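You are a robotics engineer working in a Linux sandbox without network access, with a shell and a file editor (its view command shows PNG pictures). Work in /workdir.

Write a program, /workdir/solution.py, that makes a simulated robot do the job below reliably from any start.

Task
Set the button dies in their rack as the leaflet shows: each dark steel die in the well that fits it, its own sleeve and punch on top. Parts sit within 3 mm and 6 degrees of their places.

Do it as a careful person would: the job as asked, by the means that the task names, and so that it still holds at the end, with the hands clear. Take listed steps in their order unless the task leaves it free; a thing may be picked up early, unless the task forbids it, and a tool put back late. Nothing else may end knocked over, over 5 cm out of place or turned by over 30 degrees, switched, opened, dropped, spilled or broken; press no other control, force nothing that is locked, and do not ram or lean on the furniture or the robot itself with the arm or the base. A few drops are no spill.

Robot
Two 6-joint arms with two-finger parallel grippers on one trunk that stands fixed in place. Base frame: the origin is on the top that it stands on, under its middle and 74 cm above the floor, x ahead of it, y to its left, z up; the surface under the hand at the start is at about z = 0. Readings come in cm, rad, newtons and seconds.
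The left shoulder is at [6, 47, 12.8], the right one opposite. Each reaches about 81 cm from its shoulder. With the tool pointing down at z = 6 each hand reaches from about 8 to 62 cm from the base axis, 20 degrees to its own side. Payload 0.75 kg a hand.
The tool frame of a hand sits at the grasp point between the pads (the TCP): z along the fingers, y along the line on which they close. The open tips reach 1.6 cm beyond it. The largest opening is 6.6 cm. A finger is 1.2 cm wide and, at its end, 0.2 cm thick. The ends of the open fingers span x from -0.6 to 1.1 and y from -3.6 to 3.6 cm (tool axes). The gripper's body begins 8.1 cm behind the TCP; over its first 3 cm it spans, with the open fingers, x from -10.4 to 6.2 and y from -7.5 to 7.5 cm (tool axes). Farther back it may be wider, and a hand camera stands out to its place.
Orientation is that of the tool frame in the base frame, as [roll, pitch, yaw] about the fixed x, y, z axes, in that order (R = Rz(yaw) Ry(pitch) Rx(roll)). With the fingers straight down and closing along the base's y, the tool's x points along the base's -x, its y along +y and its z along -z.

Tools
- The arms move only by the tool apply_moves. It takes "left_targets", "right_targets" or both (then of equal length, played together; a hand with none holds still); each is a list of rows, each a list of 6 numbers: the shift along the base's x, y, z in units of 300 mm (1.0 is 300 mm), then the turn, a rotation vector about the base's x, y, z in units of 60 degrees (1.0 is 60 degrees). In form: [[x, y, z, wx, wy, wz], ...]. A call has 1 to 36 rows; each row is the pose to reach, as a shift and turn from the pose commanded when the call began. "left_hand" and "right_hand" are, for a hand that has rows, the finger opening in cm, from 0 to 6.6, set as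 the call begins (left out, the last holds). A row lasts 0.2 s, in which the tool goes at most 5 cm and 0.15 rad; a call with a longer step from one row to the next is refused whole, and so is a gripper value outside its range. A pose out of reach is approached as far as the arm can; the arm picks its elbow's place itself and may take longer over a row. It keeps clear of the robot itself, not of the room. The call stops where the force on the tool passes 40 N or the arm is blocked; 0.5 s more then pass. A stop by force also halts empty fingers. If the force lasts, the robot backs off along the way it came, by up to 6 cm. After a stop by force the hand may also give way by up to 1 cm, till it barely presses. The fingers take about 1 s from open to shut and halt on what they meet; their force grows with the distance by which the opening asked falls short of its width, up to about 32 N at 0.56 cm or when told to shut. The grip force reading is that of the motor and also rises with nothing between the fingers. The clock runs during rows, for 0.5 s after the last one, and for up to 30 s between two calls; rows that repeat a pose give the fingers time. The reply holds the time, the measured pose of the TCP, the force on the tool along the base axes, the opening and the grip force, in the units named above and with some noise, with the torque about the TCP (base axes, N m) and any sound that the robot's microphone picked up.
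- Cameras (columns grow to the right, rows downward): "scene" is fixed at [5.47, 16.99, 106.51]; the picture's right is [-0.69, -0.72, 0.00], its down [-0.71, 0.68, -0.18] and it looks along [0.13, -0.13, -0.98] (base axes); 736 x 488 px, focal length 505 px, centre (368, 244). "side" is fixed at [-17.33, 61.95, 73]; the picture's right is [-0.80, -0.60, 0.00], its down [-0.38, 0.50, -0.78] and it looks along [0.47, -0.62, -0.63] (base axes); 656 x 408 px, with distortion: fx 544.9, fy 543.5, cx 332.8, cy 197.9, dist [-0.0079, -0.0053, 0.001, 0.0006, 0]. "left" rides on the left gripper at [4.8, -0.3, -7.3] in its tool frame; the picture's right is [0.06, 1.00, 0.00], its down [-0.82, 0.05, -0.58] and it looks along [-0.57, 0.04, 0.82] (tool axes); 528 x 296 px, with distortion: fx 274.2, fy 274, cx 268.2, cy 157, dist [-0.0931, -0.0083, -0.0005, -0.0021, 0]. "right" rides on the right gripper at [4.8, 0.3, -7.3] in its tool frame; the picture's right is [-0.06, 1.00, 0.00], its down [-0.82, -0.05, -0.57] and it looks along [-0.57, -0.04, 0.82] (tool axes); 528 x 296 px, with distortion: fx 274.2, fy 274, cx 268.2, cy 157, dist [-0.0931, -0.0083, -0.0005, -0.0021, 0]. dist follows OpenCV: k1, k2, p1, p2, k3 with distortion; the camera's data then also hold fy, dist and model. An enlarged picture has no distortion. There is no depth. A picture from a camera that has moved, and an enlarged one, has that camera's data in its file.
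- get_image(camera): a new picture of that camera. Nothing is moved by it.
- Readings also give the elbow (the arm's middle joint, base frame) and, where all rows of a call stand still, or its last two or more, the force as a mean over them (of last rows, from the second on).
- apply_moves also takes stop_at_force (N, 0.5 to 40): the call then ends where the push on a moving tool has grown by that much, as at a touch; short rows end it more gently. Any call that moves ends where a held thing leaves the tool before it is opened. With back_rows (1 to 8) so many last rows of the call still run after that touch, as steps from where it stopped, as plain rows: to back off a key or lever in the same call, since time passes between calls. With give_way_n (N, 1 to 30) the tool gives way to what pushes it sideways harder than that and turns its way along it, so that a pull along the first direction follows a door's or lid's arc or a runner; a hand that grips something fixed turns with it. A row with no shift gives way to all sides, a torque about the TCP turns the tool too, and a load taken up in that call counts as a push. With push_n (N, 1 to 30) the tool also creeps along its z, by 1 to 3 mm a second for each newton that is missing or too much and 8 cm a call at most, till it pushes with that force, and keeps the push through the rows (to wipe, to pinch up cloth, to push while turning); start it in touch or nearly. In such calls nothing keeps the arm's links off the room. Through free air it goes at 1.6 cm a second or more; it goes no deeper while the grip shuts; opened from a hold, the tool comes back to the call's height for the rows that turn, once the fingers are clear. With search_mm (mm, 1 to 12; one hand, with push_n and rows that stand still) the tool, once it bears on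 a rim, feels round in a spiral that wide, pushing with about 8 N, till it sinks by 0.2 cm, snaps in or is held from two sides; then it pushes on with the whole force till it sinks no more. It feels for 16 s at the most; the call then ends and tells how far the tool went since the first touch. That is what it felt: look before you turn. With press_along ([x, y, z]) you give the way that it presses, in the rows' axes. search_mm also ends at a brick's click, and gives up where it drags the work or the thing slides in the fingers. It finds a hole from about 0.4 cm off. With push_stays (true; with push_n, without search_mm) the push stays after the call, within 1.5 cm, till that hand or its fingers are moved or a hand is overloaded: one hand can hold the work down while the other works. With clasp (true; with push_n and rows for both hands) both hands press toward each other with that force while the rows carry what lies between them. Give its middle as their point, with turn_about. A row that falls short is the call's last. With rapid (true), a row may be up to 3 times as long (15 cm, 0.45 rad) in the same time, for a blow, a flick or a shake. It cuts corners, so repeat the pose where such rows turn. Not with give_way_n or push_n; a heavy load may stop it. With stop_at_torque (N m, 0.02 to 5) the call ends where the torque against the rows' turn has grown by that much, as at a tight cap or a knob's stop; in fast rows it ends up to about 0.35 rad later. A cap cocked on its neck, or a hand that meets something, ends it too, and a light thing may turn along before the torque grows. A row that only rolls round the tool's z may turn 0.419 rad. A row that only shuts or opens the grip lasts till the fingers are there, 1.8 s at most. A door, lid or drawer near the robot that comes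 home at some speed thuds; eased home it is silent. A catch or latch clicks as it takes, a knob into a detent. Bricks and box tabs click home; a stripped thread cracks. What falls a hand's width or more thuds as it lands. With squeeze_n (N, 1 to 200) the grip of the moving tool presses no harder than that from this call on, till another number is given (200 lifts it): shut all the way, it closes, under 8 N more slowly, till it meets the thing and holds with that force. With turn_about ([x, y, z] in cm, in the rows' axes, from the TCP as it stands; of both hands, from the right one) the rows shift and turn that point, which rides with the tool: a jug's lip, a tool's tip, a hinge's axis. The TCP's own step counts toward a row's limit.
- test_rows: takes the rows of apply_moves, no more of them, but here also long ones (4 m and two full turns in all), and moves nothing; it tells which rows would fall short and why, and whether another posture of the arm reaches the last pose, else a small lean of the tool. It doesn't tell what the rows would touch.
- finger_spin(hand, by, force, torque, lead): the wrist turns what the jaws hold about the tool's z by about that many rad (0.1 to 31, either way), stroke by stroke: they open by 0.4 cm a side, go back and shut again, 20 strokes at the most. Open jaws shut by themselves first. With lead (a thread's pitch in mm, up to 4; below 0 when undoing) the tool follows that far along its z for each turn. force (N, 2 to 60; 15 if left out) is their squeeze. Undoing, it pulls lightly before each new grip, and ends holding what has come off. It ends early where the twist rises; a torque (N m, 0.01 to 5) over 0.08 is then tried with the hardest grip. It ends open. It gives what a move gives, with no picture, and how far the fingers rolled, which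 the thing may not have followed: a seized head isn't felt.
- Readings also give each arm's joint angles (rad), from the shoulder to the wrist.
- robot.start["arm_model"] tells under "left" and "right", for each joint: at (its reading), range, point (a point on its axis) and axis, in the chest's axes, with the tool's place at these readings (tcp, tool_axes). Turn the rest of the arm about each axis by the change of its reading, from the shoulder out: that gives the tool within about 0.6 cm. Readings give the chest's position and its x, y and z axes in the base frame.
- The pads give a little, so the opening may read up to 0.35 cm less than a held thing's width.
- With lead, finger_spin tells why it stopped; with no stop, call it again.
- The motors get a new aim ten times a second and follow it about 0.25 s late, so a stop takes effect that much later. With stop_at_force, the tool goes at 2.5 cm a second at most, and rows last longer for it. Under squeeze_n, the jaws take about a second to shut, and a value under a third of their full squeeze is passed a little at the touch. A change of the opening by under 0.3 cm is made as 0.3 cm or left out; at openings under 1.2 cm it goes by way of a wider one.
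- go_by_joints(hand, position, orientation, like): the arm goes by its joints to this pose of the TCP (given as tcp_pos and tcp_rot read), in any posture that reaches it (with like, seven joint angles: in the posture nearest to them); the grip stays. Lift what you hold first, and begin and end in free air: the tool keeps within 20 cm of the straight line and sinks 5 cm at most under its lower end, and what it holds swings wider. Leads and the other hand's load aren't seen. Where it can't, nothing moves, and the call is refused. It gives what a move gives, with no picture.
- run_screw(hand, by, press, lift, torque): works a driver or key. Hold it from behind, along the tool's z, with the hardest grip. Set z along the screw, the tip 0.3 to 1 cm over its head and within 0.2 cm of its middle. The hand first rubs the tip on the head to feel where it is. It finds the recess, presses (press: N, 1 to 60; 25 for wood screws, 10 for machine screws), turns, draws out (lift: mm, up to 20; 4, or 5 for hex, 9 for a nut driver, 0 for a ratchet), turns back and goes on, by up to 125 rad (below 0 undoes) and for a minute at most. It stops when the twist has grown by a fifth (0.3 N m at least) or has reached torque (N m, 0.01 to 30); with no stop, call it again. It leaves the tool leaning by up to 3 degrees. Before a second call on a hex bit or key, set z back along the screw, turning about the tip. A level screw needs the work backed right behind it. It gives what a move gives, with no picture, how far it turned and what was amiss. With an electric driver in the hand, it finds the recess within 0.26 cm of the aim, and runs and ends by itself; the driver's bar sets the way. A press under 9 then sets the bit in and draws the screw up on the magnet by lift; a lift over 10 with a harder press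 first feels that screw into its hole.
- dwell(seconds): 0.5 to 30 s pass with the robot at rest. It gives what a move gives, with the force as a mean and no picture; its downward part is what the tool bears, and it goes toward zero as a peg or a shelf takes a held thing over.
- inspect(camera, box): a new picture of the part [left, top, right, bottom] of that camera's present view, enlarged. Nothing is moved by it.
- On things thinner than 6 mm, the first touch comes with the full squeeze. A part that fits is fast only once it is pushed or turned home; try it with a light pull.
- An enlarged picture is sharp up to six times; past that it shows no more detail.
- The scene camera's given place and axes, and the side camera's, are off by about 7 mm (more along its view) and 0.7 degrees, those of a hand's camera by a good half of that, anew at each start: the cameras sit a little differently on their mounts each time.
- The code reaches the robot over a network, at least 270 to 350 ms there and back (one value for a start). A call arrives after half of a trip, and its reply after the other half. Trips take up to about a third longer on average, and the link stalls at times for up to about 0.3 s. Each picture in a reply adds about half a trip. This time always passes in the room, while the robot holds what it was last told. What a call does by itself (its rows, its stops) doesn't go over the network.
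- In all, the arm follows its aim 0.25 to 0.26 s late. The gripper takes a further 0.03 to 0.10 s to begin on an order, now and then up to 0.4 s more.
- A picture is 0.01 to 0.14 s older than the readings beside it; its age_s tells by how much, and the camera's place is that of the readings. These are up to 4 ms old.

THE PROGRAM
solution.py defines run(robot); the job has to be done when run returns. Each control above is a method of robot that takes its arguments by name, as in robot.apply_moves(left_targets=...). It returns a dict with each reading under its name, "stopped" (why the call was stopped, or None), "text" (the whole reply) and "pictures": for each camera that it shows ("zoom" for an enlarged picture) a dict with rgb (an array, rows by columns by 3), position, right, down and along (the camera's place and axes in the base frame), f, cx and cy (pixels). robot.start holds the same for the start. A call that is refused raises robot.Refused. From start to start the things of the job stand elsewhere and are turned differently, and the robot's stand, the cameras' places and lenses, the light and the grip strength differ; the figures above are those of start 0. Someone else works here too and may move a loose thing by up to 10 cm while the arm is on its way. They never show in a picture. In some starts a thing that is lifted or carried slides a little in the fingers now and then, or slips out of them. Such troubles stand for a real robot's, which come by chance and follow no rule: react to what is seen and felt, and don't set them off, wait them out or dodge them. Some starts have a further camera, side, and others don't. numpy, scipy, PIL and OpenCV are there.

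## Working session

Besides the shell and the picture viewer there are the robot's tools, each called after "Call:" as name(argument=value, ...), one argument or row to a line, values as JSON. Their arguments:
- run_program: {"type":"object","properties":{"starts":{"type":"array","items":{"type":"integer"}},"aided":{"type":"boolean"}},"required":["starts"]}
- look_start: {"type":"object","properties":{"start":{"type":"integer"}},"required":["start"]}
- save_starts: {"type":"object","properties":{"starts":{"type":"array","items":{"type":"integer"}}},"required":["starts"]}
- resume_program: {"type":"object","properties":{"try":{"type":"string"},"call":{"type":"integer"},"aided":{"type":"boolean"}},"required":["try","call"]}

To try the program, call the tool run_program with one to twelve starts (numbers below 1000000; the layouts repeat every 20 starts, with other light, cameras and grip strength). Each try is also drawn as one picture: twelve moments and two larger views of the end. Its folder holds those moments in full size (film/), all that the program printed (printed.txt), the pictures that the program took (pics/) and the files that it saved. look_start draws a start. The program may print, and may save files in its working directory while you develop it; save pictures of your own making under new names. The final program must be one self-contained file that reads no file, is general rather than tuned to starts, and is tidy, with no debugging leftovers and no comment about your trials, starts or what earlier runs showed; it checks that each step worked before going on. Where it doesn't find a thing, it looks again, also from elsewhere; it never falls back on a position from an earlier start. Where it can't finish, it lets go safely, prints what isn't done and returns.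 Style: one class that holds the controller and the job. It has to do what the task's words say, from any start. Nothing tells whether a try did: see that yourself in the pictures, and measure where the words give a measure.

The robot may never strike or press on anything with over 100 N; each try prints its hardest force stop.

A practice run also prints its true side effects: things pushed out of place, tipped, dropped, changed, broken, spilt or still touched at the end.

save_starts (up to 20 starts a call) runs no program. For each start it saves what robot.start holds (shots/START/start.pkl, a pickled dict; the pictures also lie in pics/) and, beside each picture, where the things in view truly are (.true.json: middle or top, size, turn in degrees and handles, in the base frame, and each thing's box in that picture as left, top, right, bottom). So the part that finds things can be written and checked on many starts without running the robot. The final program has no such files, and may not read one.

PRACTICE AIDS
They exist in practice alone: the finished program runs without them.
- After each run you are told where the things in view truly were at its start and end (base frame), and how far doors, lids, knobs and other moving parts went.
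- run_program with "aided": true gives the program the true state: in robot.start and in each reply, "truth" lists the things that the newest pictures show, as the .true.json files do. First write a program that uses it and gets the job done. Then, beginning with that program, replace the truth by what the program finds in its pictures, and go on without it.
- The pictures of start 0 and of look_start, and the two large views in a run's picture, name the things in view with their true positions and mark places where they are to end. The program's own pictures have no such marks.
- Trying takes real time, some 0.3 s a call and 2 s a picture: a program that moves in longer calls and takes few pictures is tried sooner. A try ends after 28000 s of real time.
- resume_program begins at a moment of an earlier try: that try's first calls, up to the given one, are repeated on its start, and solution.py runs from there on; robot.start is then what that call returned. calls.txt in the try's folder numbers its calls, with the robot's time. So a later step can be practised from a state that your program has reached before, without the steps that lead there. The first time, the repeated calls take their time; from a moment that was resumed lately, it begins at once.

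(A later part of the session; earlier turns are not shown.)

Call:
run_program(
  starts=[27,30,31,32,33,34,35,36,37,38,39],
  aided=true,
)

```text
start 27: the program ran to its end; ended at 19 s after 22 calls; force stops 0; side effects: none; picture: runs/013_start27/film.png
truly, at the start (base frame, cm): tiny button die middle [25.7, 18.5, 2.9], turned 148.0 degrees; tiny die sleeve middle [32.6, 8.8, 2.4], turned 34.0 degrees; tiny die punch middle [17.8, -19.7, 2.6], turned -160.0 degrees; small button die middle [34.5, -27.0, 2.9], turned 178.0 degrees; small die sleeve middle [13.7, 36.3, 1.6], turned 2.0 degrees; small die punch middle [35.4, -12.4, 2.6], turned -173.0 degrees; medium button die middle [23.8, 36.8, 1.8], turned 176.0 degrees; medium die sleeve middle [17.5, -29.2, 2.4], turned 45.0 degrees; medium die punch middle [17.1, 8.6, 2.6], turned 2.0 degrees; large button die middle [34.3, -2.0, 2.9], turned -90.0 degrees; large die sleeve middle [23.5, -36.2, 2.4], turned 90.0 degrees; large die punch middle [16.3, 23.0, 2.6], turned -132.0 degrees; giant button die middle [25.0, -21.4, 2.9], turned -90.0 degrees; giant die sleeve middle [35.6, 21.7, 2.4], turned -123.0 degrees; giant die punch middle [33.0, -35.0, 2.6], turned -90.0 degrees; button die leaflet middle [50.3, -2.5, 13.3], turned -90.0 degrees
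truly, at the end (base frame, cm): tiny button die middle [25.7, 18.5, 2.9], turned 148.0 degrees; tiny die sleeve middle [32.6, 8.8, 2.4], turned 34.0 degrees; tiny die punch middle [17.8, -19.7, 2.6], turned -160.0 degrees; small button die middle [34.5, -27.0, 2.9], turned 178.0 degrees; small die sleeve middle [13.7, 36.3, 1.6], turned 2.0 degrees; small die punch middle [35.4, -12.4, 2.6], turned -173.0 degrees; medium button die middle [23.8, 36.8, 1.8], turned 176.0 degrees; medium die sleeve middle [17.5, -29.2, 2.4], turned 45.0 degrees; medium die punch middle [17.1, 8.6, 2.6], turned 2.0 degrees; large button die middle [34.3, -2.0, 2.9], turned -90.0 degrees; large die sleeve middle [23.5, -36.2, 2.4], turned 90.0 degrees; large die punch middle [16.3, 23.0, 2.6], turned -132.0 degrees; giant button die middle [25.0, -21.4, 2.9], turned -90.0 degrees; giant die sleeve middle [35.6, 21.7, 2.4], turned -123.0 degrees; giant die punch middle [33.0, -35.0, 2.6], turned -90.0 degrees; small t-shirt middle [28.8, -50.0, 3.2], its own corners (two of the hem, then the upper outer ends) [[19.0, -52.9, 0.6], [27.9, -54.2, 0.2], [35.9, -57.2, 0.3], [25.3, -40.6, 0.1]], the middle of its top edge [38.7, -46.5, 1.0], 23% lying open

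start 30: the program ran to its end; ended at 20 s after 22 calls; force stops 0; side effects: none; picture: runs/013_start30/film.png
truly, at the start (base frame, cm): tiny button die middle [24.1, 18.2, 2.9], turned 91.0 degrees; tiny die sleeve middle [41.6, 15.1, 2.4], turned 170.0 degrees; tiny die punch middle [40.7, -8.4, 2.6], turned -162.0 degrees; small button die middle [38.0, -28.2, 2.9], turned -90.0 degrees; small die sleeve middle [23.9, 24.6, 2.4], turned -39.0 degrees; small die punch middle [39.1, -13.2, 2.6], turned -169.0 degrees; medium button die middle [36.2, 31.8, 2.9], turned 14.0 degrees; medium die sleeve middle [23.3, -33.4, 2.4], turned -19.0 degrees; medium die punch middle [34.5, 17.9, 2.6], turned 82.0 degrees; large button die middle [41.9, -21.7, 2.9], turned 118.0 degrees; large die sleeve middle [30.0, -28.2, 2.4], turned -90.0 degrees; large die punch middle [21.0, 31.0, 2.6], turned 50.0 degrees; giant button die middle [30.0, -21.4, 2.9], turned -90.0 degrees; giant die sleeve middle [20.5, 0.9, 2.4], turned -79.0 degrees; giant die punch middle [29.2, -36.0, 2.6], turned -87.0 degrees; die rack middle [30.0, -2.0, 2.3], turned -90.0 degrees
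truly, at the end (base frame, cm): tiny button die middle [24.1, 18.2, 2.9], turned 91.0 degrees; tiny die sleeve middle [41.6, 15.1, 2.4], turned 170.0 degrees; tiny die punch middle [40.7, -8.4, 2.6], turned -162.0 degrees; small button die middle [38.0, -28.2, 2.9], turned -90.0 degrees; small die sleeve middle [23.9, 24.6, 2.4], turned -39.0 degrees; small die punch middle [39.1, -13.2, 2.6], turned -169.0 degrees; medium button die middle [36.2, 31.8, 2.9], turned 14.0 degrees; medium die sleeve middle [23.3, -33.4, 2.4], turned -19.0 degrees; medium die punch middle [34.5, 17.9, 2.6], turned 82.0 degrees; large button die middle [41.9, -21.7, 2.9], turned 118.0 degrees; large die sleeve middle [30.0, -28.2, 2.4], turned -90.0 degrees; large die punch middle [21.0, 31.0, 2.6], turned 50.0 degrees; giant button die middle [30.0, -21.4, 2.9], turned -90.0 degrees; giant die sleeve middle [20.5, 0.9, 2.4], turned -79.0 degrees; giant die punch middle [29.2, -36.0, 2.6], turned -87.0 degrees; small t-shirt middle [33.8, -50.0, 3.2], its own corners (two of the hem, then the upper outer ends) [[24.0, -52.9, 0.6], [32.9, -54.2, 0.2], [40.9, -57.2, 0.3], [30.3, -40.6, 0.1]], the middle of its top edge [43.7, -46.5, 1.0], 23% lying open

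start 31: the program ran to its end; ended at 20 s after 22 calls; force stops 0; side effects: none; picture: runs/013_start31/film.png
truly, at the start (base frame, cm): tiny button die middle [46.7, 21.9, 2.9], turned 8.0 degrees; tiny die sleeve middle [43.6, 2.4, 2.4], turned 175.0 degrees; tiny die punch middle [28.1, -2.4, 2.6], turned -13.0 degrees; small button die middle [27.2, -19.1, 2.9], turned -58.0 degrees; small die sleeve middle [25.6, 24.5, 2.4], turned -114.0 degrees; small die punch middle [27.1, -6.9, 2.6], turned -109.0 degrees; medium button die middle [30.1, 32.6, 2.9], turned -116.0 degrees; medium die sleeve middle [42.0, -19.4, 2.4], turned -176.0 degrees; medium die punch middle [49.1, 16.6, 1.6], turned -134.0 degrees; large button die middle [44.3, 8.0, 2.9], turned -90.0 degrees; large die sleeve middle [35.0, -18.2, 2.4], turned -90.0 degrees; large die punch middle [29.5, 40.5, 2.6], turned -26.0 degrees; giant button die middle [35.0, -11.4, 2.9], turned -90.0 degrees; giant die sleeve middle [45.9, 38.1, 2.4], turned 42.0 degrees; giant die punch middle [43.0, -25.0, 2.6], turned -90.0 degrees; die rack middle [35.0, 8.0, 2.3], turned -90.0 degrees
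truly, at the end (base frame, cm): tiny button die middle [46.7, 21.9, 2.9], turned 8.0 degrees; tiny die sleeve middle [43.6, 2.4, 2.4], turned 175.0 degrees; tiny die punch middle [28.1, -2.4, 2.6], turned -13.0 degrees; small button die middle [27.2, -19.1, 2.9], turned -58.0 degrees; small die sleeve middle [25.6, 24.5, 2.4], turned -114.0 degrees; small die punch middle [27.1, -6.9, 2.6], turned -109.0 degrees; medium button die middle [30.1, 32.6, 2.9], turned -116.0 degrees; medium die sleeve middle [42.0, -19.4, 2.4], turned -176.0 degrees; medium die punch middle [49.1, 16.6, 1.6], turned -134.0 degrees; large button die middle [44.3, 8.0, 2.9], turned -90.0 degrees; large die sleeve middle [35.0, -18.2, 2.4], turned -90.0 degrees; large die punch middle [29.5, 40.5, 2.6], turned -26.0 degrees; giant button die middle [35.0, -11.4, 2.9], turned -90.0 degrees; giant die sleeve middle [45.9, 38.1, 2.4], turned 42.0 degrees; giant die punch middle [43.0, -25.0, 2.6], turned -90.0 degrees; small t-shirt middle [38.8, -40.0, 3.2], its own corners (two of the hem, then the upper outer ends) [[29.0, -42.9, 0.6], [37.9, -44.2, 0.2], [45.9, -47.3, 0.3], [35.3, -30.6, 0.1]], the middle of its top edge [48.7, -36.5, 1.0], 23% lying open

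start 32: the program ran to its end; ended at 21 s after 22 calls; force stops 0; side effects: none; picture: runs/013_start32/film.png
truly, at the start (base frame, cm): tiny button die middle [16.6, 16.6, 2.9], turned 10.0 degrees; tiny die sleeve middle [40.0, -16.9, 1.3], turned -90.0 degrees; tiny die punch middle [28.9, -21.7, 2.6], turned 31.0 degrees; small button die middle [36.8, -29.6, 2.9], turned 151.0 degrees; small die sleeve middle [19.1, 22.7, 2.4], turned 34.0 degrees; small die punch middle [35.1, -7.6, 2.6], turned 147.0 degrees; medium button die middle [23.8, 33.1, 2.9], turned -110.0 degrees; medium die sleeve middle [35.7, -35.7, 2.4], turned 108.0 degrees; medium die punch middle [35.8, 8.9, 2.6], turned 151.0 degrees; large button die middle [34.6, 0.4, 2.9], turned 3.0 degrees; large die sleeve middle [25.0, -28.2, 2.4], turned -90.0 degrees; large die punch middle [30.6, 36.4, 1.8], turned 3.0 degrees; giant button die middle [16.1, -16.9, 2.9], turned -149.0 degrees; giant die sleeve middle [33.0, 24.2, 2.4], turned -90.0 degrees; giant die punch middle [17.3, -30.9, 2.6], turned 77.0 degrees; button die leaflet middle [51.6, -0.7, 13.3], turned -92.0 degrees
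truly, at the end (base frame, cm): tiny button die middle [16.6, 16.6, 2.9], turned 10.0 degrees; tiny die sleeve middle [40.0, -16.9, 1.3], turned -90.0 degrees; tiny die punch middle [28.9, -21.7, 2.6], turned 31.0 degrees; small button die middle [36.8, -29.6, 2.9], turned 151.0 degrees; small die sleeve middle [19.1, 22.7, 2.4], turned 34.0 degrees; small die punch middle [35.1, -7.6, 2.6], turned 147.0 degrees; medium button die middle [23.8, 33.1, 2.9], turned -110.0 degrees; medium die sleeve middle [35.7, -35.7, 2.4], turned 108.0 degrees; medium die punch middle [35.8, 8.9, 2.6], turned 151.0 degrees; large button die middle [34.6, 0.4, 2.9], turned 3.0 degrees; large die sleeve middle [25.0, -28.2, 2.4], turned -90.0 degrees; large die punch middle [30.6, 36.4, 1.8], turned 3.0 degrees; giant button die middle [16.1, -16.9, 2.9], turned -149.0 degrees; giant die sleeve middle [33.0, 24.2, 2.4], turned -90.0 degrees; giant die punch middle [17.3, -30.9, 2.6], turned 77.0 degrees; small t-shirt middle [28.8, -50.0, 3.2], its own corners (two of the hem, then the upper outer ends) [[19.0, -52.9, 0.6], [27.9, -54.2, 0.2], [35.9, -57.2, 0.3], [25.3, -40.6, 0.1]], the middle of its top edge [38.7, -46.5, 1.0], 23% lying open

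start 33: the program ran to its end; ended at 20 s after 22 calls; force stops 0; side effects: none; picture: runs/013_start33/film.png
truly, at the start (base frame, cm): tiny button die middle [46.1, -4.7, 2.9], turned -85.0 degrees; tiny die sleeve middle [45.6, 3.2, 2.4], turned 14.0 degrees; tiny die punch middle [46.0, -27.2, 2.6], turned -167.0 degrees; small button die middle [41.0, -33.2, 2.9], turned 176.0 degrees; small die sleeve middle [25.7, -3.4, 2.4], turned -65.0 degrees; small die punch middle [48.9, -12.7, 1.3], turned 78.0 degrees; medium button die middle [27.6, 32.4, 1.8], turned 1.0 degrees; medium die sleeve middle [31.9, -41.0, 2.4], turned 12.0 degrees; medium die punch middle [27.4, 4.1, 2.6], turned 170.0 degrees; large button die middle [45.6, 11.1, 2.9], turned -68.0 degrees; large die sleeve middle [27.4, -34.5, 2.4], turned 66.0 degrees; large die punch middle [47.1, 28.2, 2.6], turned 121.0 degrees; giant button die middle [29.5, -26.4, 2.9], turned 8.0 degrees; giant die sleeve middle [28.6, 21.0, 2.4], turned 151.0 degrees; giant die punch middle [43.0, -40.0, 2.6], turned -90.0 degrees; die rack middle [35.0, -7.0, 2.3], turned -90.0 degrees
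truly, at the end (base frame, cm): tiny button die middle [46.1, -4.7, 2.9], turned -85.0 degrees; tiny die sleeve middle [45.6, 3.2, 2.4], turned 14.0 degrees; tiny die punch middle [46.0, -27.2, 2.6], turned -167.0 degrees; small button die middle [41.0, -33.2, 2.9], turned 176.0 degrees; small die sleeve middle [25.7, -3.4, 2.4], turned -65.0 degrees; small die punch middle [48.9, -12.7, 1.3], turned 78.0 degrees; medium button die middle [27.6, 32.4, 1.8], turned 1.0 degrees; medium die sleeve middle [31.9, -41.0, 2.4], turned 12.0 degrees; medium die punch middle [27.4, 4.1, 2.6], turned 170.0 degrees; large button die middle [45.6, 11.1, 2.9], turned -68.0 degrees; large die sleeve middle [27.4, -34.5, 2.4], turned 66.0 degrees; large die punch middle [47.1, 28.2, 2.6], turned 121.0 degrees; giant button die middle [29.5, -26.4, 2.9], turned 8.0 degrees; giant die sleeve middle [28.6, 21.0, 2.4], turned 151.0 degrees; giant die punch middle [43.0, -40.0, 2.6], turned -90.0 degrees; small t-shirt middle [38.8, -55.0, 3.2], its own corners (two of the hem, then the upper outer ends) [[29.0, -57.9, 0.6], [37.9, -59.2, 0.2], [45.9, -62.3, 0.3], [35.3, -45.6, 0.1]], the middle of its top edge [48.7, -51.5, 1.0], 23% lying open

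start 34: the program ran to its end; ended at 20 s after 22 calls; force stops 0; side effects: none; picture: runs/013_start34/film.png
truly, at the start (base frame, cm): tiny button die middle [38.3, 22.8, 2.9], turned 56.0 degrees; tiny die sleeve middle [44.8, -9.9, 2.4], turned 86.0 degrees; tiny die punch middle [43.0, -16.4, 2.6], turned -90.0 degrees; small button die middle [39.9, -22.7, 2.9], turned 77.0 degrees; small die sleeve middle [29.1, 29.1, 2.4], turned 82.0 degrees; small die punch middle [44.3, -5.0, 2.6], turned -90.0 degrees; medium button die middle [25.7, 14.7, 2.9], turned 103.0 degrees; medium die sleeve middle [40.2, -30.3, 2.4], turned 170.0 degrees; medium die punch middle [43.6, 19.5, 2.6], turned 159.0 degrees; large button die middle [46.5, 6.4, 2.9], turned -146.0 degrees; large die sleeve middle [46.4, -30.9, 2.4], turned 61.0 degrees; large die punch middle [31.9, 40.6, 1.8], turned 179.0 degrees; giant button die middle [35.0, -16.4, 2.9], turned -90.0 degrees; giant die sleeve middle [42.0, 40.1, 2.0], turned -31.0 degrees; giant die punch middle [28.5, -26.5, 2.6], turned -154.0 degrees; die rack middle [35.0, 3.0, 2.3], turned -90.0 degrees
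truly, at the end (base frame, cm): tiny button die middle [38.3, 22.8, 2.9], turned 56.0 degrees; tiny die sleeve middle [44.8, -9.9, 2.4], turned 86.0 degrees; tiny die punch middle [43.0, -16.4, 2.6], turned -90.0 degrees; small button die middle [39.9, -22.7, 2.9], turned 77.0 degrees; small die sleeve middle [29.1, 29.1, 2.4], turned 82.0 degrees; small die punch middle [44.3, -5.0, 2.6], turned -90.0 degrees; medium button die middle [25.7, 14.7, 2.9], turned 103.0 degrees; medium die sleeve middle [40.2, -30.3, 2.4], turned 170.0 degrees; medium die punch middle [43.6, 19.5, 2.6], turned 159.0 degrees; large button die middle [46.5, 6.4, 2.9], turned -146.0 degrees; large die sleeve middle [46.4, -30.9, 2.4], turned 61.0 degrees; large die punch middle [31.9, 40.6, 1.8], turned 179.0 degrees; giant button die middle [35.0, -16.4, 2.9], turned -90.0 degrees; giant die sleeve middle [42.0, 40.1, 2.0], turned -31.0 degrees; giant die punch middle [28.5, -26.5, 2.6], turned -154.0 degrees; small t-shirt middle [38.8, -45.0, 3.2], its own corners (two of the hem, then the upper outer ends) [[29.0, -47.9, 0.6], [37.9, -49.2, 0.2], [45.9, -52.3, 0.3], [35.3, -35.6, 0.1]], the middle of its top edge [48.7, -41.5, 1.0], 23% lying open

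start 35: the program ran to its end; ended at 20 s after 22 calls; force stops 0; side effects: none; picture: runs/013_start35/film.png
truly, at the start (base frame, cm): tiny button die middle [47.0, 13.9, 2.9], turned 29.0 degrees; tiny die sleeve middle [46.7, 8.2, 2.4], turned 97.0 degrees; tiny die punch middle [46.0, -4.5, 2.6], turned -50.0 degrees; small button die middle [43.6, -14.4, 2.9], turned -36.0 degrees; small die sleeve middle [30.5, 40.0, 2.4], turned -177.0 degrees; small die punch middle [43.2, 3.2, 2.6], turned -89.0 degrees; medium button die middle [25.5, 37.6, 2.9], turned -14.0 degrees; medium die sleeve middle [38.9, -24.2, 2.4], turned -54.0 degrees; medium die punch middle [27.2, 8.1, 2.6], turned -169.0 degrees; large button die middle [27.7, 29.6, 2.9], turned -105.0 degrees; large die sleeve middle [26.2, -22.4, 2.4], turned 33.0 degrees; large die punch middle [46.8, 30.9, 2.6], turned -106.0 degrees; giant button die middle [28.1, -13.6, 2.9], turned 121.0 degrees; giant die sleeve middle [38.3, 34.1, 2.4], turned -12.0 degrees; giant die punch middle [50.1, -25.2, 2.0], turned -94.0 degrees; die rack middle [35.0, 8.0, 2.3], turned -90.0 degrees
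truly, at the end (base frame, cm): tiny button die middle [47.0, 13.9, 2.9], turned 29.0 degrees; tiny die sleeve middle [46.7, 8.2, 2.4], turned 97.0 degrees; tiny die punch middle [46.0, -4.5, 2.6], turned -50.0 degrees; small button die middle [43.6, -14.4, 2.9], turned -36.0 degrees; small die sleeve middle [30.5, 40.0, 2.4], turned -177.0 degrees; small die punch middle [43.2, 3.2, 2.6], turned -89.0 degrees; medium button die middle [25.5, 37.6, 2.9], turned -14.0 degrees; medium die sleeve middle [38.9, -24.2, 2.4], turned -54.0 degrees; medium die punch middle [27.2, 8.1, 2.6], turned -169.0 degrees; large button die middle [27.7, 29.6, 2.9], turned -105.0 degrees; large die sleeve middle [26.2, -22.4, 2.4], turned 33.0 degrees; large die punch middle [46.8, 30.9, 2.6], turned -106.0 degrees; giant button die middle [28.1, -13.6, 2.9], turned 121.0 degrees; giant die sleeve middle [38.3, 34.1, 2.4], turned -12.0 degrees; giant die punch middle [50.1, -25.2, 2.0], turned -94.0 degrees; small t-shirt middle [38.8, -40.0, 3.2], its own corners (two of the hem, then the upper outer ends) [[29.0, -42.9, 0.6], [37.9, -44.2, 0.2], [45.9, -47.3, 0.3], [35.3, -30.6, 0.1]], the middle of its top edge [48.7, -36.5, 1.0], 23% lying open

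start 36: the program ran to its end; ended at 20 s after 22 calls; force stops 0; side effects: none; picture: runs/013_start36/film.png
truly, at the start (base frame, cm): tiny button die middle [26.5, 18.4, 2.9], turned 64.0 degrees; tiny die sleeve middle [27.2, 5.5, 2.4], turned -16.0 degrees; tiny die punch middle [42.6, -15.7, 2.6], turned 167.0 degrees; small button die middle [43.0, -28.2, 2.9], turned -90.0 degrees; small die sleeve middle [34.5, 22.8, 2.4], turned 122.0 degrees; small die punch middle [44.0, 17.8, 2.6], turned 73.0 degrees; medium button die middle [25.5, 24.1, 2.9], turned -93.0 degrees; medium die sleeve middle [34.4, -30.5, 2.4], turned 135.0 degrees; medium die punch middle [43.1, 9.5, 2.6], turned -14.0 degrees; large button die middle [44.3, -2.0, 2.9], turned -90.0 degrees; large die sleeve middle [25.7, -26.2, 2.4], turned -79.0 degrees; large die punch middle [50.5, 34.1, 1.8], turned -33.0 degrees; giant button die middle [35.0, -21.4, 2.9], turned -90.0 degrees; giant die sleeve middle [31.1, 30.4, 2.4], turned 156.0 degrees; giant die punch middle [46.8, -34.2, 2.6], turned -141.0 degrees; die rack middle [35.0, -2.0, 2.3], turned -90.0 degrees
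truly, at the end (base frame, cm): tiny button die middle [26.5, 18.4, 2.9], turned 64.0 degrees; tiny die sleeve middle [27.2, 5.5, 2.4], turned -16.0 degrees; tiny die punch middle [42.6, -15.7, 2.6], turned 167.0 degrees; small button die middle [43.0, -28.2, 2.9], turned -90.0 degrees; small die sleeve middle [34.5, 22.8, 2.4], turned 122.0 degrees; small die punch middle [44.0, 17.8, 2.6], turned 73.0 degrees; medium button die middle [25.5, 24.1, 2.9], turned -93.0 degrees; medium die sleeve middle [34.4, -30.5, 2.4], turned 135.0 degrees; medium die punch middle [43.1, 9.5, 2.6], turned -14.0 degrees; large button die middle [44.3, -2.0, 2.9], turned -90.0 degrees; large die sleeve middle [25.7, -26.2, 2.4], turned -79.0 degrees; large die punch middle [50.5, 34.1, 1.8], turned -33.0 degrees; giant button die middle [35.0, -21.4, 2.9], turned -90.0 degrees; giant die sleeve middle [31.1, 30.4, 2.4], turned 156.0 degrees; giant die punch middle [46.8, -34.2, 2.6], turned -141.0 degrees; small t-shirt middle [38.8, -50.0, 3.2], its own corners (two of the hem, then the upper outer ends) [[29.0, -52.9, 0.6], [37.9, -54.2, 0.2], [45.9, -57.3, 0.3], [35.3, -40.6, 0.1]], the middle of its top edge [48.7, -46.5, 1.0], 23% lying open

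start 37: the program ran to its end; ended at 21 s after 22 calls; force stops 0; side effects: none; picture: runs/013_start37/film.png
truly, at the start (base frame, cm): tiny button die middle [40.6, 7.0, 2.9], turned -53.0 degrees; tiny die sleeve middle [22.8, -10.2, 2.4], turned -161.0 degrees; tiny die punch middle [22.2, -21.1, 2.6], turned -93.0 degrees; small button die middle [22.0, -26.1, 2.9], turned 117.0 degrees; small die sleeve middle [25.3, 31.0, 2.4], turned 127.0 degrees; small die punch middle [40.3, 0.0, 2.6], turned -120.0 degrees; medium button die middle [38.9, 33.2, 2.9], turned -38.0 degrees; medium die sleeve middle [20.1, -32.4, 2.4], turned 166.0 degrees; medium die punch middle [38.0, 17.4, 2.6], turned -90.0 degrees; large button die middle [21.2, -1.5, 2.9], turned -142.0 degrees; large die sleeve middle [38.7, -27.3, 2.4], turned 3.0 degrees; large die punch middle [23.5, 20.5, 2.6], turned 42.0 degrees; giant button die middle [30.0, -21.4, 2.9], turned -90.0 degrees; giant die sleeve middle [32.5, 32.2, 2.4], turned -5.0 degrees; giant die punch middle [38.0, -35.0, 2.6], turned -90.0 degrees; die rack middle [30.0, -2.0, 2.3], turned -90.0 degrees
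truly, at the end (base frame, cm): tiny button die middle [40.6, 7.0, 2.9], turned -53.0 degrees; tiny die sleeve middle [22.8, -10.2, 2.4], turned -161.0 degrees; tiny die punch middle [22.2, -21.1, 2.6], turned -93.0 degrees; small button die middle [22.0, -26.1, 2.9], turned 117.0 degrees; small die sleeve middle [25.3, 31.0, 2.4], turned 127.0 degrees; small die punch middle [40.3, 0.0, 2.6], turned -120.0 degrees; medium button die middle [38.9, 33.2, 2.9], turned -38.0 degrees; medium die sleeve middle [20.1, -32.4, 2.4], turned 166.0 degrees; medium die punch middle [38.0, 17.4, 2.6], turned -90.0 degrees; large button die middle [21.2, -1.5, 2.9], turned -142.0 degrees; large die sleeve middle [38.7, -27.3, 2.4], turned 3.0 degrees; large die punch middle [23.5, 20.5, 2.6], turned 42.0 degrees; giant button die middle [30.0, -21.4, 2.9], turned -90.0 degrees; giant die sleeve middle [32.5, 32.2, 2.4], turned -5.0 degrees; giant die punch middle [38.0, -35.0, 2.6], turned -90.0 degrees; small t-shirt middle [33.8, -50.0, 3.2], its own corners (two of the hem, then the upper outer ends) [[24.0, -52.9, 0.6], [32.9, -54.2, 0.2], [40.9, -57.2, 0.3], [30.3, -40.6, 0.1]], the middle of its top edge [43.7, -46.5, 1.0], 23% lying open

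start 38: the program ran to its end; ended at 20 s after 22 calls; force stops 0; side effects: none; picture: runs/013_start38/film.png
truly, at the start (base frame, cm): tiny button die middle [41.8, 17.5, 2.9], turned -74.0 degrees; tiny die sleeve middle [37.5, -0.9, 2.4], turned -68.0 degrees; tiny die punch middle [38.1, -7.2, 2.6], turned 107.0 degrees; small button die middle [38.4, -26.7, 2.9], turned 86.0 degrees; small die sleeve middle [20.2, 9.9, 2.4], turned -86.0 degrees; small die punch middle [33.5, -21.8, 2.6], turned -33.0 degrees; medium button die middle [40.5, 23.7, 2.9], turned 165.0 degrees; medium die sleeve middle [21.3, -32.9, 2.4], turned 107.0 degrees; medium die punch middle [21.4, 19.7, 2.6], turned 141.0 degrees; large button die middle [38.9, 11.2, 2.9], turned -90.0 degrees; large die sleeve middle [21.0, -23.6, 2.4], turned 128.0 degrees; large die punch middle [36.9, 33.4, 2.6], turned -157.0 degrees; giant button die middle [21.4, 2.9, 2.9], turned -76.0 degrees; giant die sleeve middle [20.3, 29.1, 2.4], turned -76.0 degrees; giant die punch middle [30.3, -34.9, 2.6], turned -70.0 degrees; die rack middle [30.0, -2.0, 2.3], turned -90.0 degrees
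truly, at the end (base frame, cm): tiny button die middle [41.8, 17.5, 2.9], turned -74.0 degrees; tiny die sleeve middle [37.5, -0.9, 2.4], turned -68.0 degrees; tiny die punch middle [38.1, -7.2, 2.6], turned 107.0 degrees; small button die middle [38.4, -26.7, 2.9], turned 86.0 degrees; small die sleeve middle [20.2, 9.9, 2.4], turned -86.0 degrees; small die punch middle [33.5, -21.8, 2.6], turned -33.0 degrees; medium button die middle [40.5, 23.7, 2.9], turned 165.0 degrees; medium die sleeve middle [21.3, -32.9, 2.4], turned 107.0 degrees; medium die punch middle [21.4, 19.7, 2.6], turned 141.0 degrees; large button die middle [38.9, 11.2, 2.9], turned -90.0 degrees; large die sleeve middle [21.0, -23.6, 2.4], turned 128.0 degrees; large die punch middle [36.9, 33.4, 2.6], turned -157.0 degrees; giant button die middle [21.4, 2.9, 2.9], turned -76.0 degrees; giant die sleeve middle [20.3, 29.1, 2.4], turned -76.0 degrees; giant die punch middle [30.3, -34.9, 2.6], turned -70.0 degrees; small t-shirt middle [33.8, -50.0, 3.2], its own corners (two of the hem, then the upper outer ends) [[24.0, -52.9, 0.6], [32.9, -54.2, 0.2], [40.9, -57.2, 0.3], [30.3, -40.6, 0.1]], the middle of its top edge [43.7, -46.5, 1.0], 23% lying open

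start 39: the program ran to its end; ended at 19 s after 22 calls; force stops 0; side effects: none; picture: runs/013_start39/film.png
truly, at the start (base frame, cm): tiny button die middle [35.0, 22.4, 2.9], turned -90.0 degrees; tiny die sleeve middle [26.7, -6.5, 2.4], turned -36.0 degrees; tiny die punch middle [45.2, -4.1, 2.6], turned -93.0 degrees; small button die middle [29.1, -28.5, 2.9], turned 97.0 degrees; small die sleeve middle [41.3, 42.2, 1.5], turned -6.0 degrees; small die punch middle [27.4, 5.1, 2.6], turned -152.0 degrees; medium button die middle [28.9, 25.8, 2.9], turned 40.0 degrees; medium die sleeve middle [45.0, -19.3, 2.4], turned 56.0 degrees; medium die punch middle [43.7, 20.8, 2.6], turned 175.0 degrees; large button die middle [44.1, 11.6, 2.9], turned 80.0 degrees; large die sleeve middle [36.2, -26.3, 2.4], turned 35.0 degrees; large die punch middle [28.4, 37.4, 2.6], turned -145.0 degrees; giant button die middle [33.7, -18.6, 2.9], turned 31.0 degrees; giant die sleeve middle [47.0, 31.1, 2.4], turned 119.0 degrees; giant die punch middle [25.8, -22.0, 2.6], turned 45.0 degrees; die rack middle [35.0, 3.0, 2.3], turned -90.0 degrees
truly, at the end (base frame, cm): tiny button die middle [35.0, 22.4, 2.9], turned -90.0 degrees; tiny die sleeve middle [26.7, -6.5, 2.4], turned -36.0 degrees; tiny die punch middle [45.2, -4.1, 2.6], turned -93.0 degrees; small button die middle [29.1, -28.5, 2.9], turned 97.0 degrees; small die sleeve middle [41.3, 42.2, 1.5], turned -6.0 degrees; small die punch middle [27.4, 5.1, 2.6], turned -152.0 degrees; medium button die middle [28.9, 25.8, 2.9], turned 40.0 degrees; medium die sleeve middle [45.0, -19.3, 2.4], turned 56.0 degrees; medium die punch middle [43.7, 20.8, 2.6], turned 175.0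 degrees; large button die middle [44.1, 11.6, 2.9], turned 80.0 degrees; large die sleeve middle [36.2, -26.3, 2.4], turned 35.0 degrees; large die punch middle [28.4, 37.4, 2.6], turned -145.0 degrees; giant button die middle [33.7, -18.6, 2.9], turned 31.0 degrees; giant die sleeve middle [47.0, 31.1, 2.4], turned 119.0 degrees; giant die punch middle [25.8, -22.0, 2.6], turned 45.0 degrees; small t-shirt middle [38.8, -45.0, 3.2], its own corners (two of the hem, then the upper outer ends) [[29.0, -47.9, 0.6], [37.9, -49.2, 0.2], [45.9, -52.3, 0.3], [35.3, -35.6, 0.1]], the middle of its top edge [48.7, -41.5, 1.0], 23% lying open
```

```bash
cd /workdir && ls && ls dev runs && cat dev/a_geo.py dev/b_vis.py
```

```text
an1.py
an10.py
an11.py
an12.py
an13.py
an14.py
an2.py
an3.py
an4.py
an5.py
an6.py
an7.py
an8.py
an9.py
an9b.py
cam.py
dev
exp2.py
exp_base.py
kin.py
montage.py
pics
rackfit.pkl
runs
shots
show.py
solution.py
start0
v1.py
view
vis0.py
dev:
a_geo.py
b_vis.py
r1.py
r2.py
r3.py
r4.py
x_exp.py

runs:
002_start6
003_start13
004_start0
005_start7
006_start1
006_start2
006_start5
007_start0
007_start7
008_start0
009_start0
010_start0
011_start0
012_start20
012_start21
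012_start22
012_start23
012_start24
012_start25
012_start26
012_start27
012_start28
012_start29
013_start27
013_start30
013_start31
013_start32
013_start33
013_start34
013_start35
013_start36
013_start37
013_start38
013_start39
"""Sets five button dies, their sleeves and their punches in the rack. Lengths are in cm."""
from types import SimpleNamespace as Record

import cv2
import numpy as np
from scipy.optimize import linear_sum_assignment
from scipy.spatial.transform import Rotation

X, Y, Z = np.eye(3)
SIDE = {"left": 1, "right": -1}

# The arm: link lengths, and how far each joint lags behind its command through friction.
SHOULDER = np.array([6.0, 47.0, 12.8])
UPPER_ARM, ELBOW_SET, FOREARM, WRIST = np.hypot(30, 5.955), np.arctan2(5.955, 30), 30.0, 19.97
LAG = np.array([3.2, 13, 8, 2.5, 4.3, 4]) / 1000
OPEN, TIP, PAD_X = 6.6, 1.6, 0.35

# The set.
SIZES = ("tiny", "small", "medium", "large", "giant")
KINDS = ("die", "sleeve", "punch")
RADIUS = np.array([1.3, 1.55, 1.8, 2.05, 2.3])
HEIGHT = {"die": 3.3, "sleeve": 2.4, "punch": 2.8}
MAT_TOP, RACK_TOP, WELL_DEPTH = 1.2, 3.4, 1.2
WELLS = np.array([[0.6, y, 0.0] for y in (11.4, 6.75, 1.6, -4.05, -10.2)])


def unit(v):
    return v / np.maximum(np.linalg.norm(v, axis=-1, keepdims=True), 1e-9)


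def turn(vector):
    return cv2.Rodrigues(np.asarray(vector, float))[0]


def turn_of(matrix):
    return Rotation.from_matrix(matrix).as_rotvec()


def rot_y(a):
    c, s = np.cos(a), np.sin(a)
    return np.array([[c, 0, s], [0, 1, 0], [-s, 0, c]])


def rot_z(a):
    c, s = np.cos(a), np.sin(a)
    return np.array([[c, -s, 0], [s, c, 0], [0, 0, 1]])


def down(yaw=0.0, tilt=0.0):
    """Tool axes with the fingers down; a positive tilt swings them toward the camera's side."""
    return rot_z(yaw) @ np.diag([-1.0, 1, -1]) @ rot_y(tilt)


def frame_about(axis):
    """Some axes whose z is the given one."""
    x = unit(np.cross(Y if abs(axis[1]) < 0.9 else X, axis))
    return np.column_stack([x, np.cross(axis, x), axis])


def forward(hand, q):
    s = SIDE[hand]
    base = rot_z(-s * q[0])
    fore = base @ rot_y(q[1] + q[2])
    tool = fore @ rot_z(-s * q[3]) @ rot_y(q[4]) @ rot_z(-s * q[5])
    elbow = SHOULDER * [1, s, 1] + (base @ rot_y(q[1] + ELBOW_SET))[:, 2] * UPPER_ARM
    return elbow + fore[:, 2] * FOREARM + tool[:, 2] * WRIST, tool


def inverse(hand, p, R):
    s = SIDE[hand]
    w = p - R[:, 2] * WRIST - SHOULDER * [1, s, 1]
    heading = np.arctan2(w[1], w[0])
    bend = np.arccos(np.clip((w @ w - UPPER_ARM ** 2 - FOREARM ** 2) / (2 * UPPER_ARM * FOREARM), -1, 1))
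    lean = np.arctan2(np.hypot(w[0], w[1]), w[2]) - np.arctan2(FOREARM * np.sin(bend), UPPER_ARM + FOREARM * np.cos(bend))
    M = (rot_z(heading) @ rot_y(lean + bend)).T @ R
    return np.array([-s * heading, lean - ELBOW_SET, bend + ELBOW_SET, -s * np.arctan2(M[1, 2], M[0, 2]),
                     np.arccos(np.clip(M[2, 2], -1, 1)), -s * np.arctan2(M[2, 1], -M[2, 0])])


def jacobian(hand, q):
    p, R = forward(hand, q)
    moved = [forward(hand, q + 1e-5 * e) for e in np.eye(6)]
    return np.array([np.r_[p1 - p, turn_of(R1 @ R.T)] for p1, R1 in moved]).T / 1e-5


def make_view(picture):
    u, _, vt = np.linalg.svd(np.array([picture["right"], picture["down"], picture["along"]], float))
    rgb = picture["rgb"].astype(np.float32)
    return Record(eye=np.array(picture["position"], float), axes=u @ vt, f=picture["f"], rgb=rgb,
                  centre=np.array([picture["cx"], picture["cy"]]) - 0.5, mask=None, maps={},
                  img=cv2.GaussianBlur(np.log(rgb + 0.25 * np.median(rgb) + 3), (0, 0), 0.7))


def project(view, points):
    d = (np.asarray(points, float) - view.eye) @ view.axes.T
    return d[..., :2] / np.maximum(d[..., 2:], 0.5) * view.f + view.centre


def on_plane(view, pixels, z):
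    d = (np.asarray(pixels, float) - view.centre) / view.f
    ray = d @ view.axes[:2] + view.axes[2]
    return view.eye + ray * (z - view.eye[2]) / ray[..., 2:]


def in_sight(view, points):
    """Which points lie inside the picture and not behind the fingers."""
    uv = project(view, points)
    h, w = view.rgb.shape[:2]
    ok = ((uv > 2) & (uv < [w - 3, h - 3])).all(-1) & ((points - view.eye) @ view.axes[2] > 2)
    if view.mask is not None:
        ok[ok] = ~view.mask[uv[ok, 1].astype(int), uv[ok, 0].astype(int)]
    return ok


def normals(view, points, tangents):
    uv = project(view, points)
    t = unit(project(view, points + 0.01 * tangents) - uv)
    return uv, np.stack([-t[:, 1], t[:, 0]], 1)


def probe(view, uv, n, reach):
    """Places and strengths of the picture's edges on short lines across the expected ones."""
    k = np.arange(-reach - 1.5, reach + 1.51, 0.5)
    grid = (uv[:, None] + k[None, :, None] * n[:, None]).astype(np.float32)
    along = np.stack([n[:, 1], -n[:, 0]], 1)[:, None].astype(np.float32)
    profile = sum(cv2.remap(view.img, grid + j * along, None, cv2.INTER_LINEAR, borderMode=cv2.BORDER_REPLICATE)
                  for j in (-1.5, 0, 1.5)) / 3
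    g = np.linalg.norm(profile[:, 3:] - profile[:, :-3], axis=2)
    a, b, c = g[:, :-2], g[:, 1:-1], g[:, 2:]
    place = k[1:-4] + 0.75 + 0.25 * np.clip((a - c) / np.minimum(a - 2 * b + c, -1e-6), -1, 1)
    return place, np.where((b >= a) & (b > c), b * b / (b * b + 0.1 ** 2), 0)


def edge_maps(view, blur):
    """Edge strength for eight directions."""
    if blur not in view.maps:
        img = cv2.GaussianBlur(view.img, (0, 0), 0.7)
        gx, gy = cv2.Sobel(img, -1, 1, 0) / 4, cv2.Sobel(img, -1, 0, 1) / 4
        xx, xy, yy = (gx * gx).sum(2), (gx * gy).sum(2), (gy * gy).sum(2)
        maps = []
        for a in np.arange(8) * np.pi / 8:
            c, s = float(np.cos(a)), float(np.sin(a))
            g = np.maximum(3 * (xx * c * c + 2 * xy * c * s + yy * s * s) - 2 * (xx + yy), 0)
            maps.append(cv2.GaussianBlur(cv2.dilate(g / (g + 0.08 ** 2), np.ones((3, 3))), (0, 0), blur))
        view.maps[blur] = np.array(maps)
    return view.maps[blur]


def best_shifts(view, points, tangents, reach, blur, count):
    """The shifts across the line of sight, of up to reach, that lay the model best on the picture's edges."""
    scale = view.f / np.median((points - view.eye) @ view.axes[2])
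    r = int(min(reach * scale, 150)) + 1
    uv, n = normals(view, points, tangents)
    maps = np.pad(edge_maps(view, blur), ((0, 0), (r, r), (r, r)))
    total = np.zeros((2 * r + 1, 2 * r + 1), np.float32)
    bins = np.round(np.arctan2(n[:, 1], n[:, 0]) / (np.pi / 8)).astype(int) % 8
    for j, (u, v) in zip(bins, np.round(uv).astype(int)):
        total += maps[j, v:v + 2 * r + 1, u:u + 2 * r + 1]
    peaks = np.argwhere(total == cv2.dilate(total, np.ones((9, 9))))
    peaks = peaks[np.argsort(-total[peaks[:, 0], peaks[:, 1]])[:count]]
    return (peaks[:, ::-1] - r) @ view.axes[:2] / scale


def refine(views, edges, R, t, prior, widths):
    """Moves a model's pose onto the edges in the views; prior is (R, t, information matrix)."""
    fit = Record(R=R, t=t, score=0.0, count=0, info=prior[2])
    for width in widths:
        rows = []
        for view in views:
            points, tangents = edges(view, fit.R, fit.t)
            if len(points) >= 8:
                uv, n = normals(view, points, tangents)
                d = (points - view.eye) @ view.axes.T
                m = (n @ view.axes[:2] - (n * d[:, :2]).sum(1, keepdims=True) / d[:, 2:] * view.axes[2]) * view.f / d[:, 2:]
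                rows.append((np.hstack([m, np.cross(points - fit.t, m)]), *probe(view, uv, n, int(3 * width) + 2)))
        if not rows:
            fit.score = 0.0
            break
        J, place, strength = (np.vstack(r) for r in zip(*rows))
        off = np.r_[fit.t - prior[1], turn_of(fit.R @ prior[0].T)]
        step = np.zeros(6)
        for _ in range(4):
            match = strength * np.exp(-0.5 * ((place - (J @ step)[:, None]) / width) ** 2)
            total = match.sum(1)
            weight = total / (total + 0.15) / (6 * width ** 2)
            fit.info = J.T @ (J * weight[:, None]) + prior[2]
            step = np.linalg.solve(fit.info, J.T @ (weight * (match * place).sum(1) / (total + 1e-9)) - prior[2] @ off)
        fit.t, fit.R = fit.t + step[:3], turn(step[3:]) @ fit.R
        fit.score, fit.count = match.max(1).mean(), len(J)
    return fit


def locate(view, edges, R, t, spread, reach, tries=3, start=6.0):
    """Searches for a model near a pose. spread: how far each of its six coordinates may be off."""
    prior = (R, t, np.diag(1 / np.square(spread)) if np.ndim(spread) == 1 else spread)
    points, tangents = edges(view, R, t)
    if len(points) < 8:
        return Record(R=R, t=t, score=0.0, count=0, info=prior[2])
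    widths = [w for w in (8, 6, 4.5, 3, 2, 1.5, 1, 1) if w <= start]
    shifts = best_shifts(view, points, tangents, reach, min(start / 2, 3.0), tries) if reach else [np.zeros(3)]
    return max((refine([view], edges, R, t + s, prior, widths) for s in shifts), key=lambda fit: fit.score)


def line(a, b, step):
    a, b = np.array(a, float), np.array(b, float)
    n = max(2, int(np.linalg.norm(b - a) / step))
    return a + (np.arange(n)[:, None] + 0.5) / n * (b - a), np.tile(unit(b - a), (n, 1))


def circle(centre, radius, n=40):
    a = np.arange(n) * 2 * np.pi / n
    return centre + radius * np.stack([np.cos(a), np.sin(a), 0 * a], 1), np.stack([-np.sin(a), np.cos(a), 0 * a], 1)


def rectangle(x0, x1, y, z):
    corners = [[x0, -y, z], [x0, y, z], [x1, y, z], [x1, -y, z]]
    return [line(corners[k - 1], corners[k], 0.45) for k in range(4)]


def joined(pieces):
    return np.vstack([p[0] for p in pieces]), np.vstack([p[1] for p in pieces])


def finger_edges(width):
    """The outline of the finger ends, in tool axes, as the hand's camera sees it."""
    pieces = []
    for s in (-1, 1):
        y = width / 2
        pieces += [line([0.88, s * y, TIP], [-0.13, s * y, TIP], 0.08),
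                   line([-0.13, s * y, TIP], [-1.15, s * (y + 0.273), -1.4], 0.12),
                   line([0.88, s * (y + 0.15), TIP], [1.28, s * (y + 1.03), -0.4], 0.1)]
    return joined(pieces)


def finger_mask(view, p, R, width):
    mask = np.zeros(view.rgb.shape[:2], np.uint8)
    blade = [[0.88, 0.15, TIP], [0.88, 0, TIP], [-0.13, 0, TIP], [-2.2, 0.55, -4.5], [-3, 3, -4.5], [1.7, 2, -2.6]]
    root = [[-3.2, 0.6, -7], [-2.2, 0.55, -4.5], [1.2, 0.4, -3], [1.2, 4.2, -3], [-3, 5, -7]]
    for s in (-1, 1):
        for corners in (blade, root):
            uv = project(view, ((np.array(corners) + Y * width / 2) * [1, s, 1]) @ R.T + p)
            cv2.fillConvexPoly(mask, cv2.convexHull(np.round(uv).astype(np.int32)), 1)
    return cv2.dilate(mask, np.ones((7, 7))) > 0


RACK_EDGES = joined([circle(w - Z * z, r + extra, 36) for w, r in zip(WELLS, RADIUS)
                     for extra, z in ((0.2, 0), (0.05, 0.19), (0.05, 1.23))]
                    + rectangle(-3.83, -2.4, 14.02, 0.02) + rectangle(-4, 4, 14.2, -0.16) + rectangle(-4.28, 4.28, 14.4, -1.5))


def under_rack_top(points, eye):
    """Which points, in the rack's axes, its wooden block hides from the eye."""
    hidden = np.zeros(len(points), bool)
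    for z, extra, edge in ((-0.19, 0.0, 0.1), (0.0, 0.13, -0.25)):
        q = points + (eye - points) * ((z - points[:, 2]) / (eye[2] - points[:, 2]))[:, None]
        in_well = (np.linalg.norm(q[:, None, :2] - WELLS[:, :2], axis=2) < RADIUS + extra).any(1)
        hidden |= (points[:, 2] < z - 0.02) & (np.abs(q[:, :2]) < [4 + edge, 14.2 + edge]).all(1) & ~in_well
    return hidden
```

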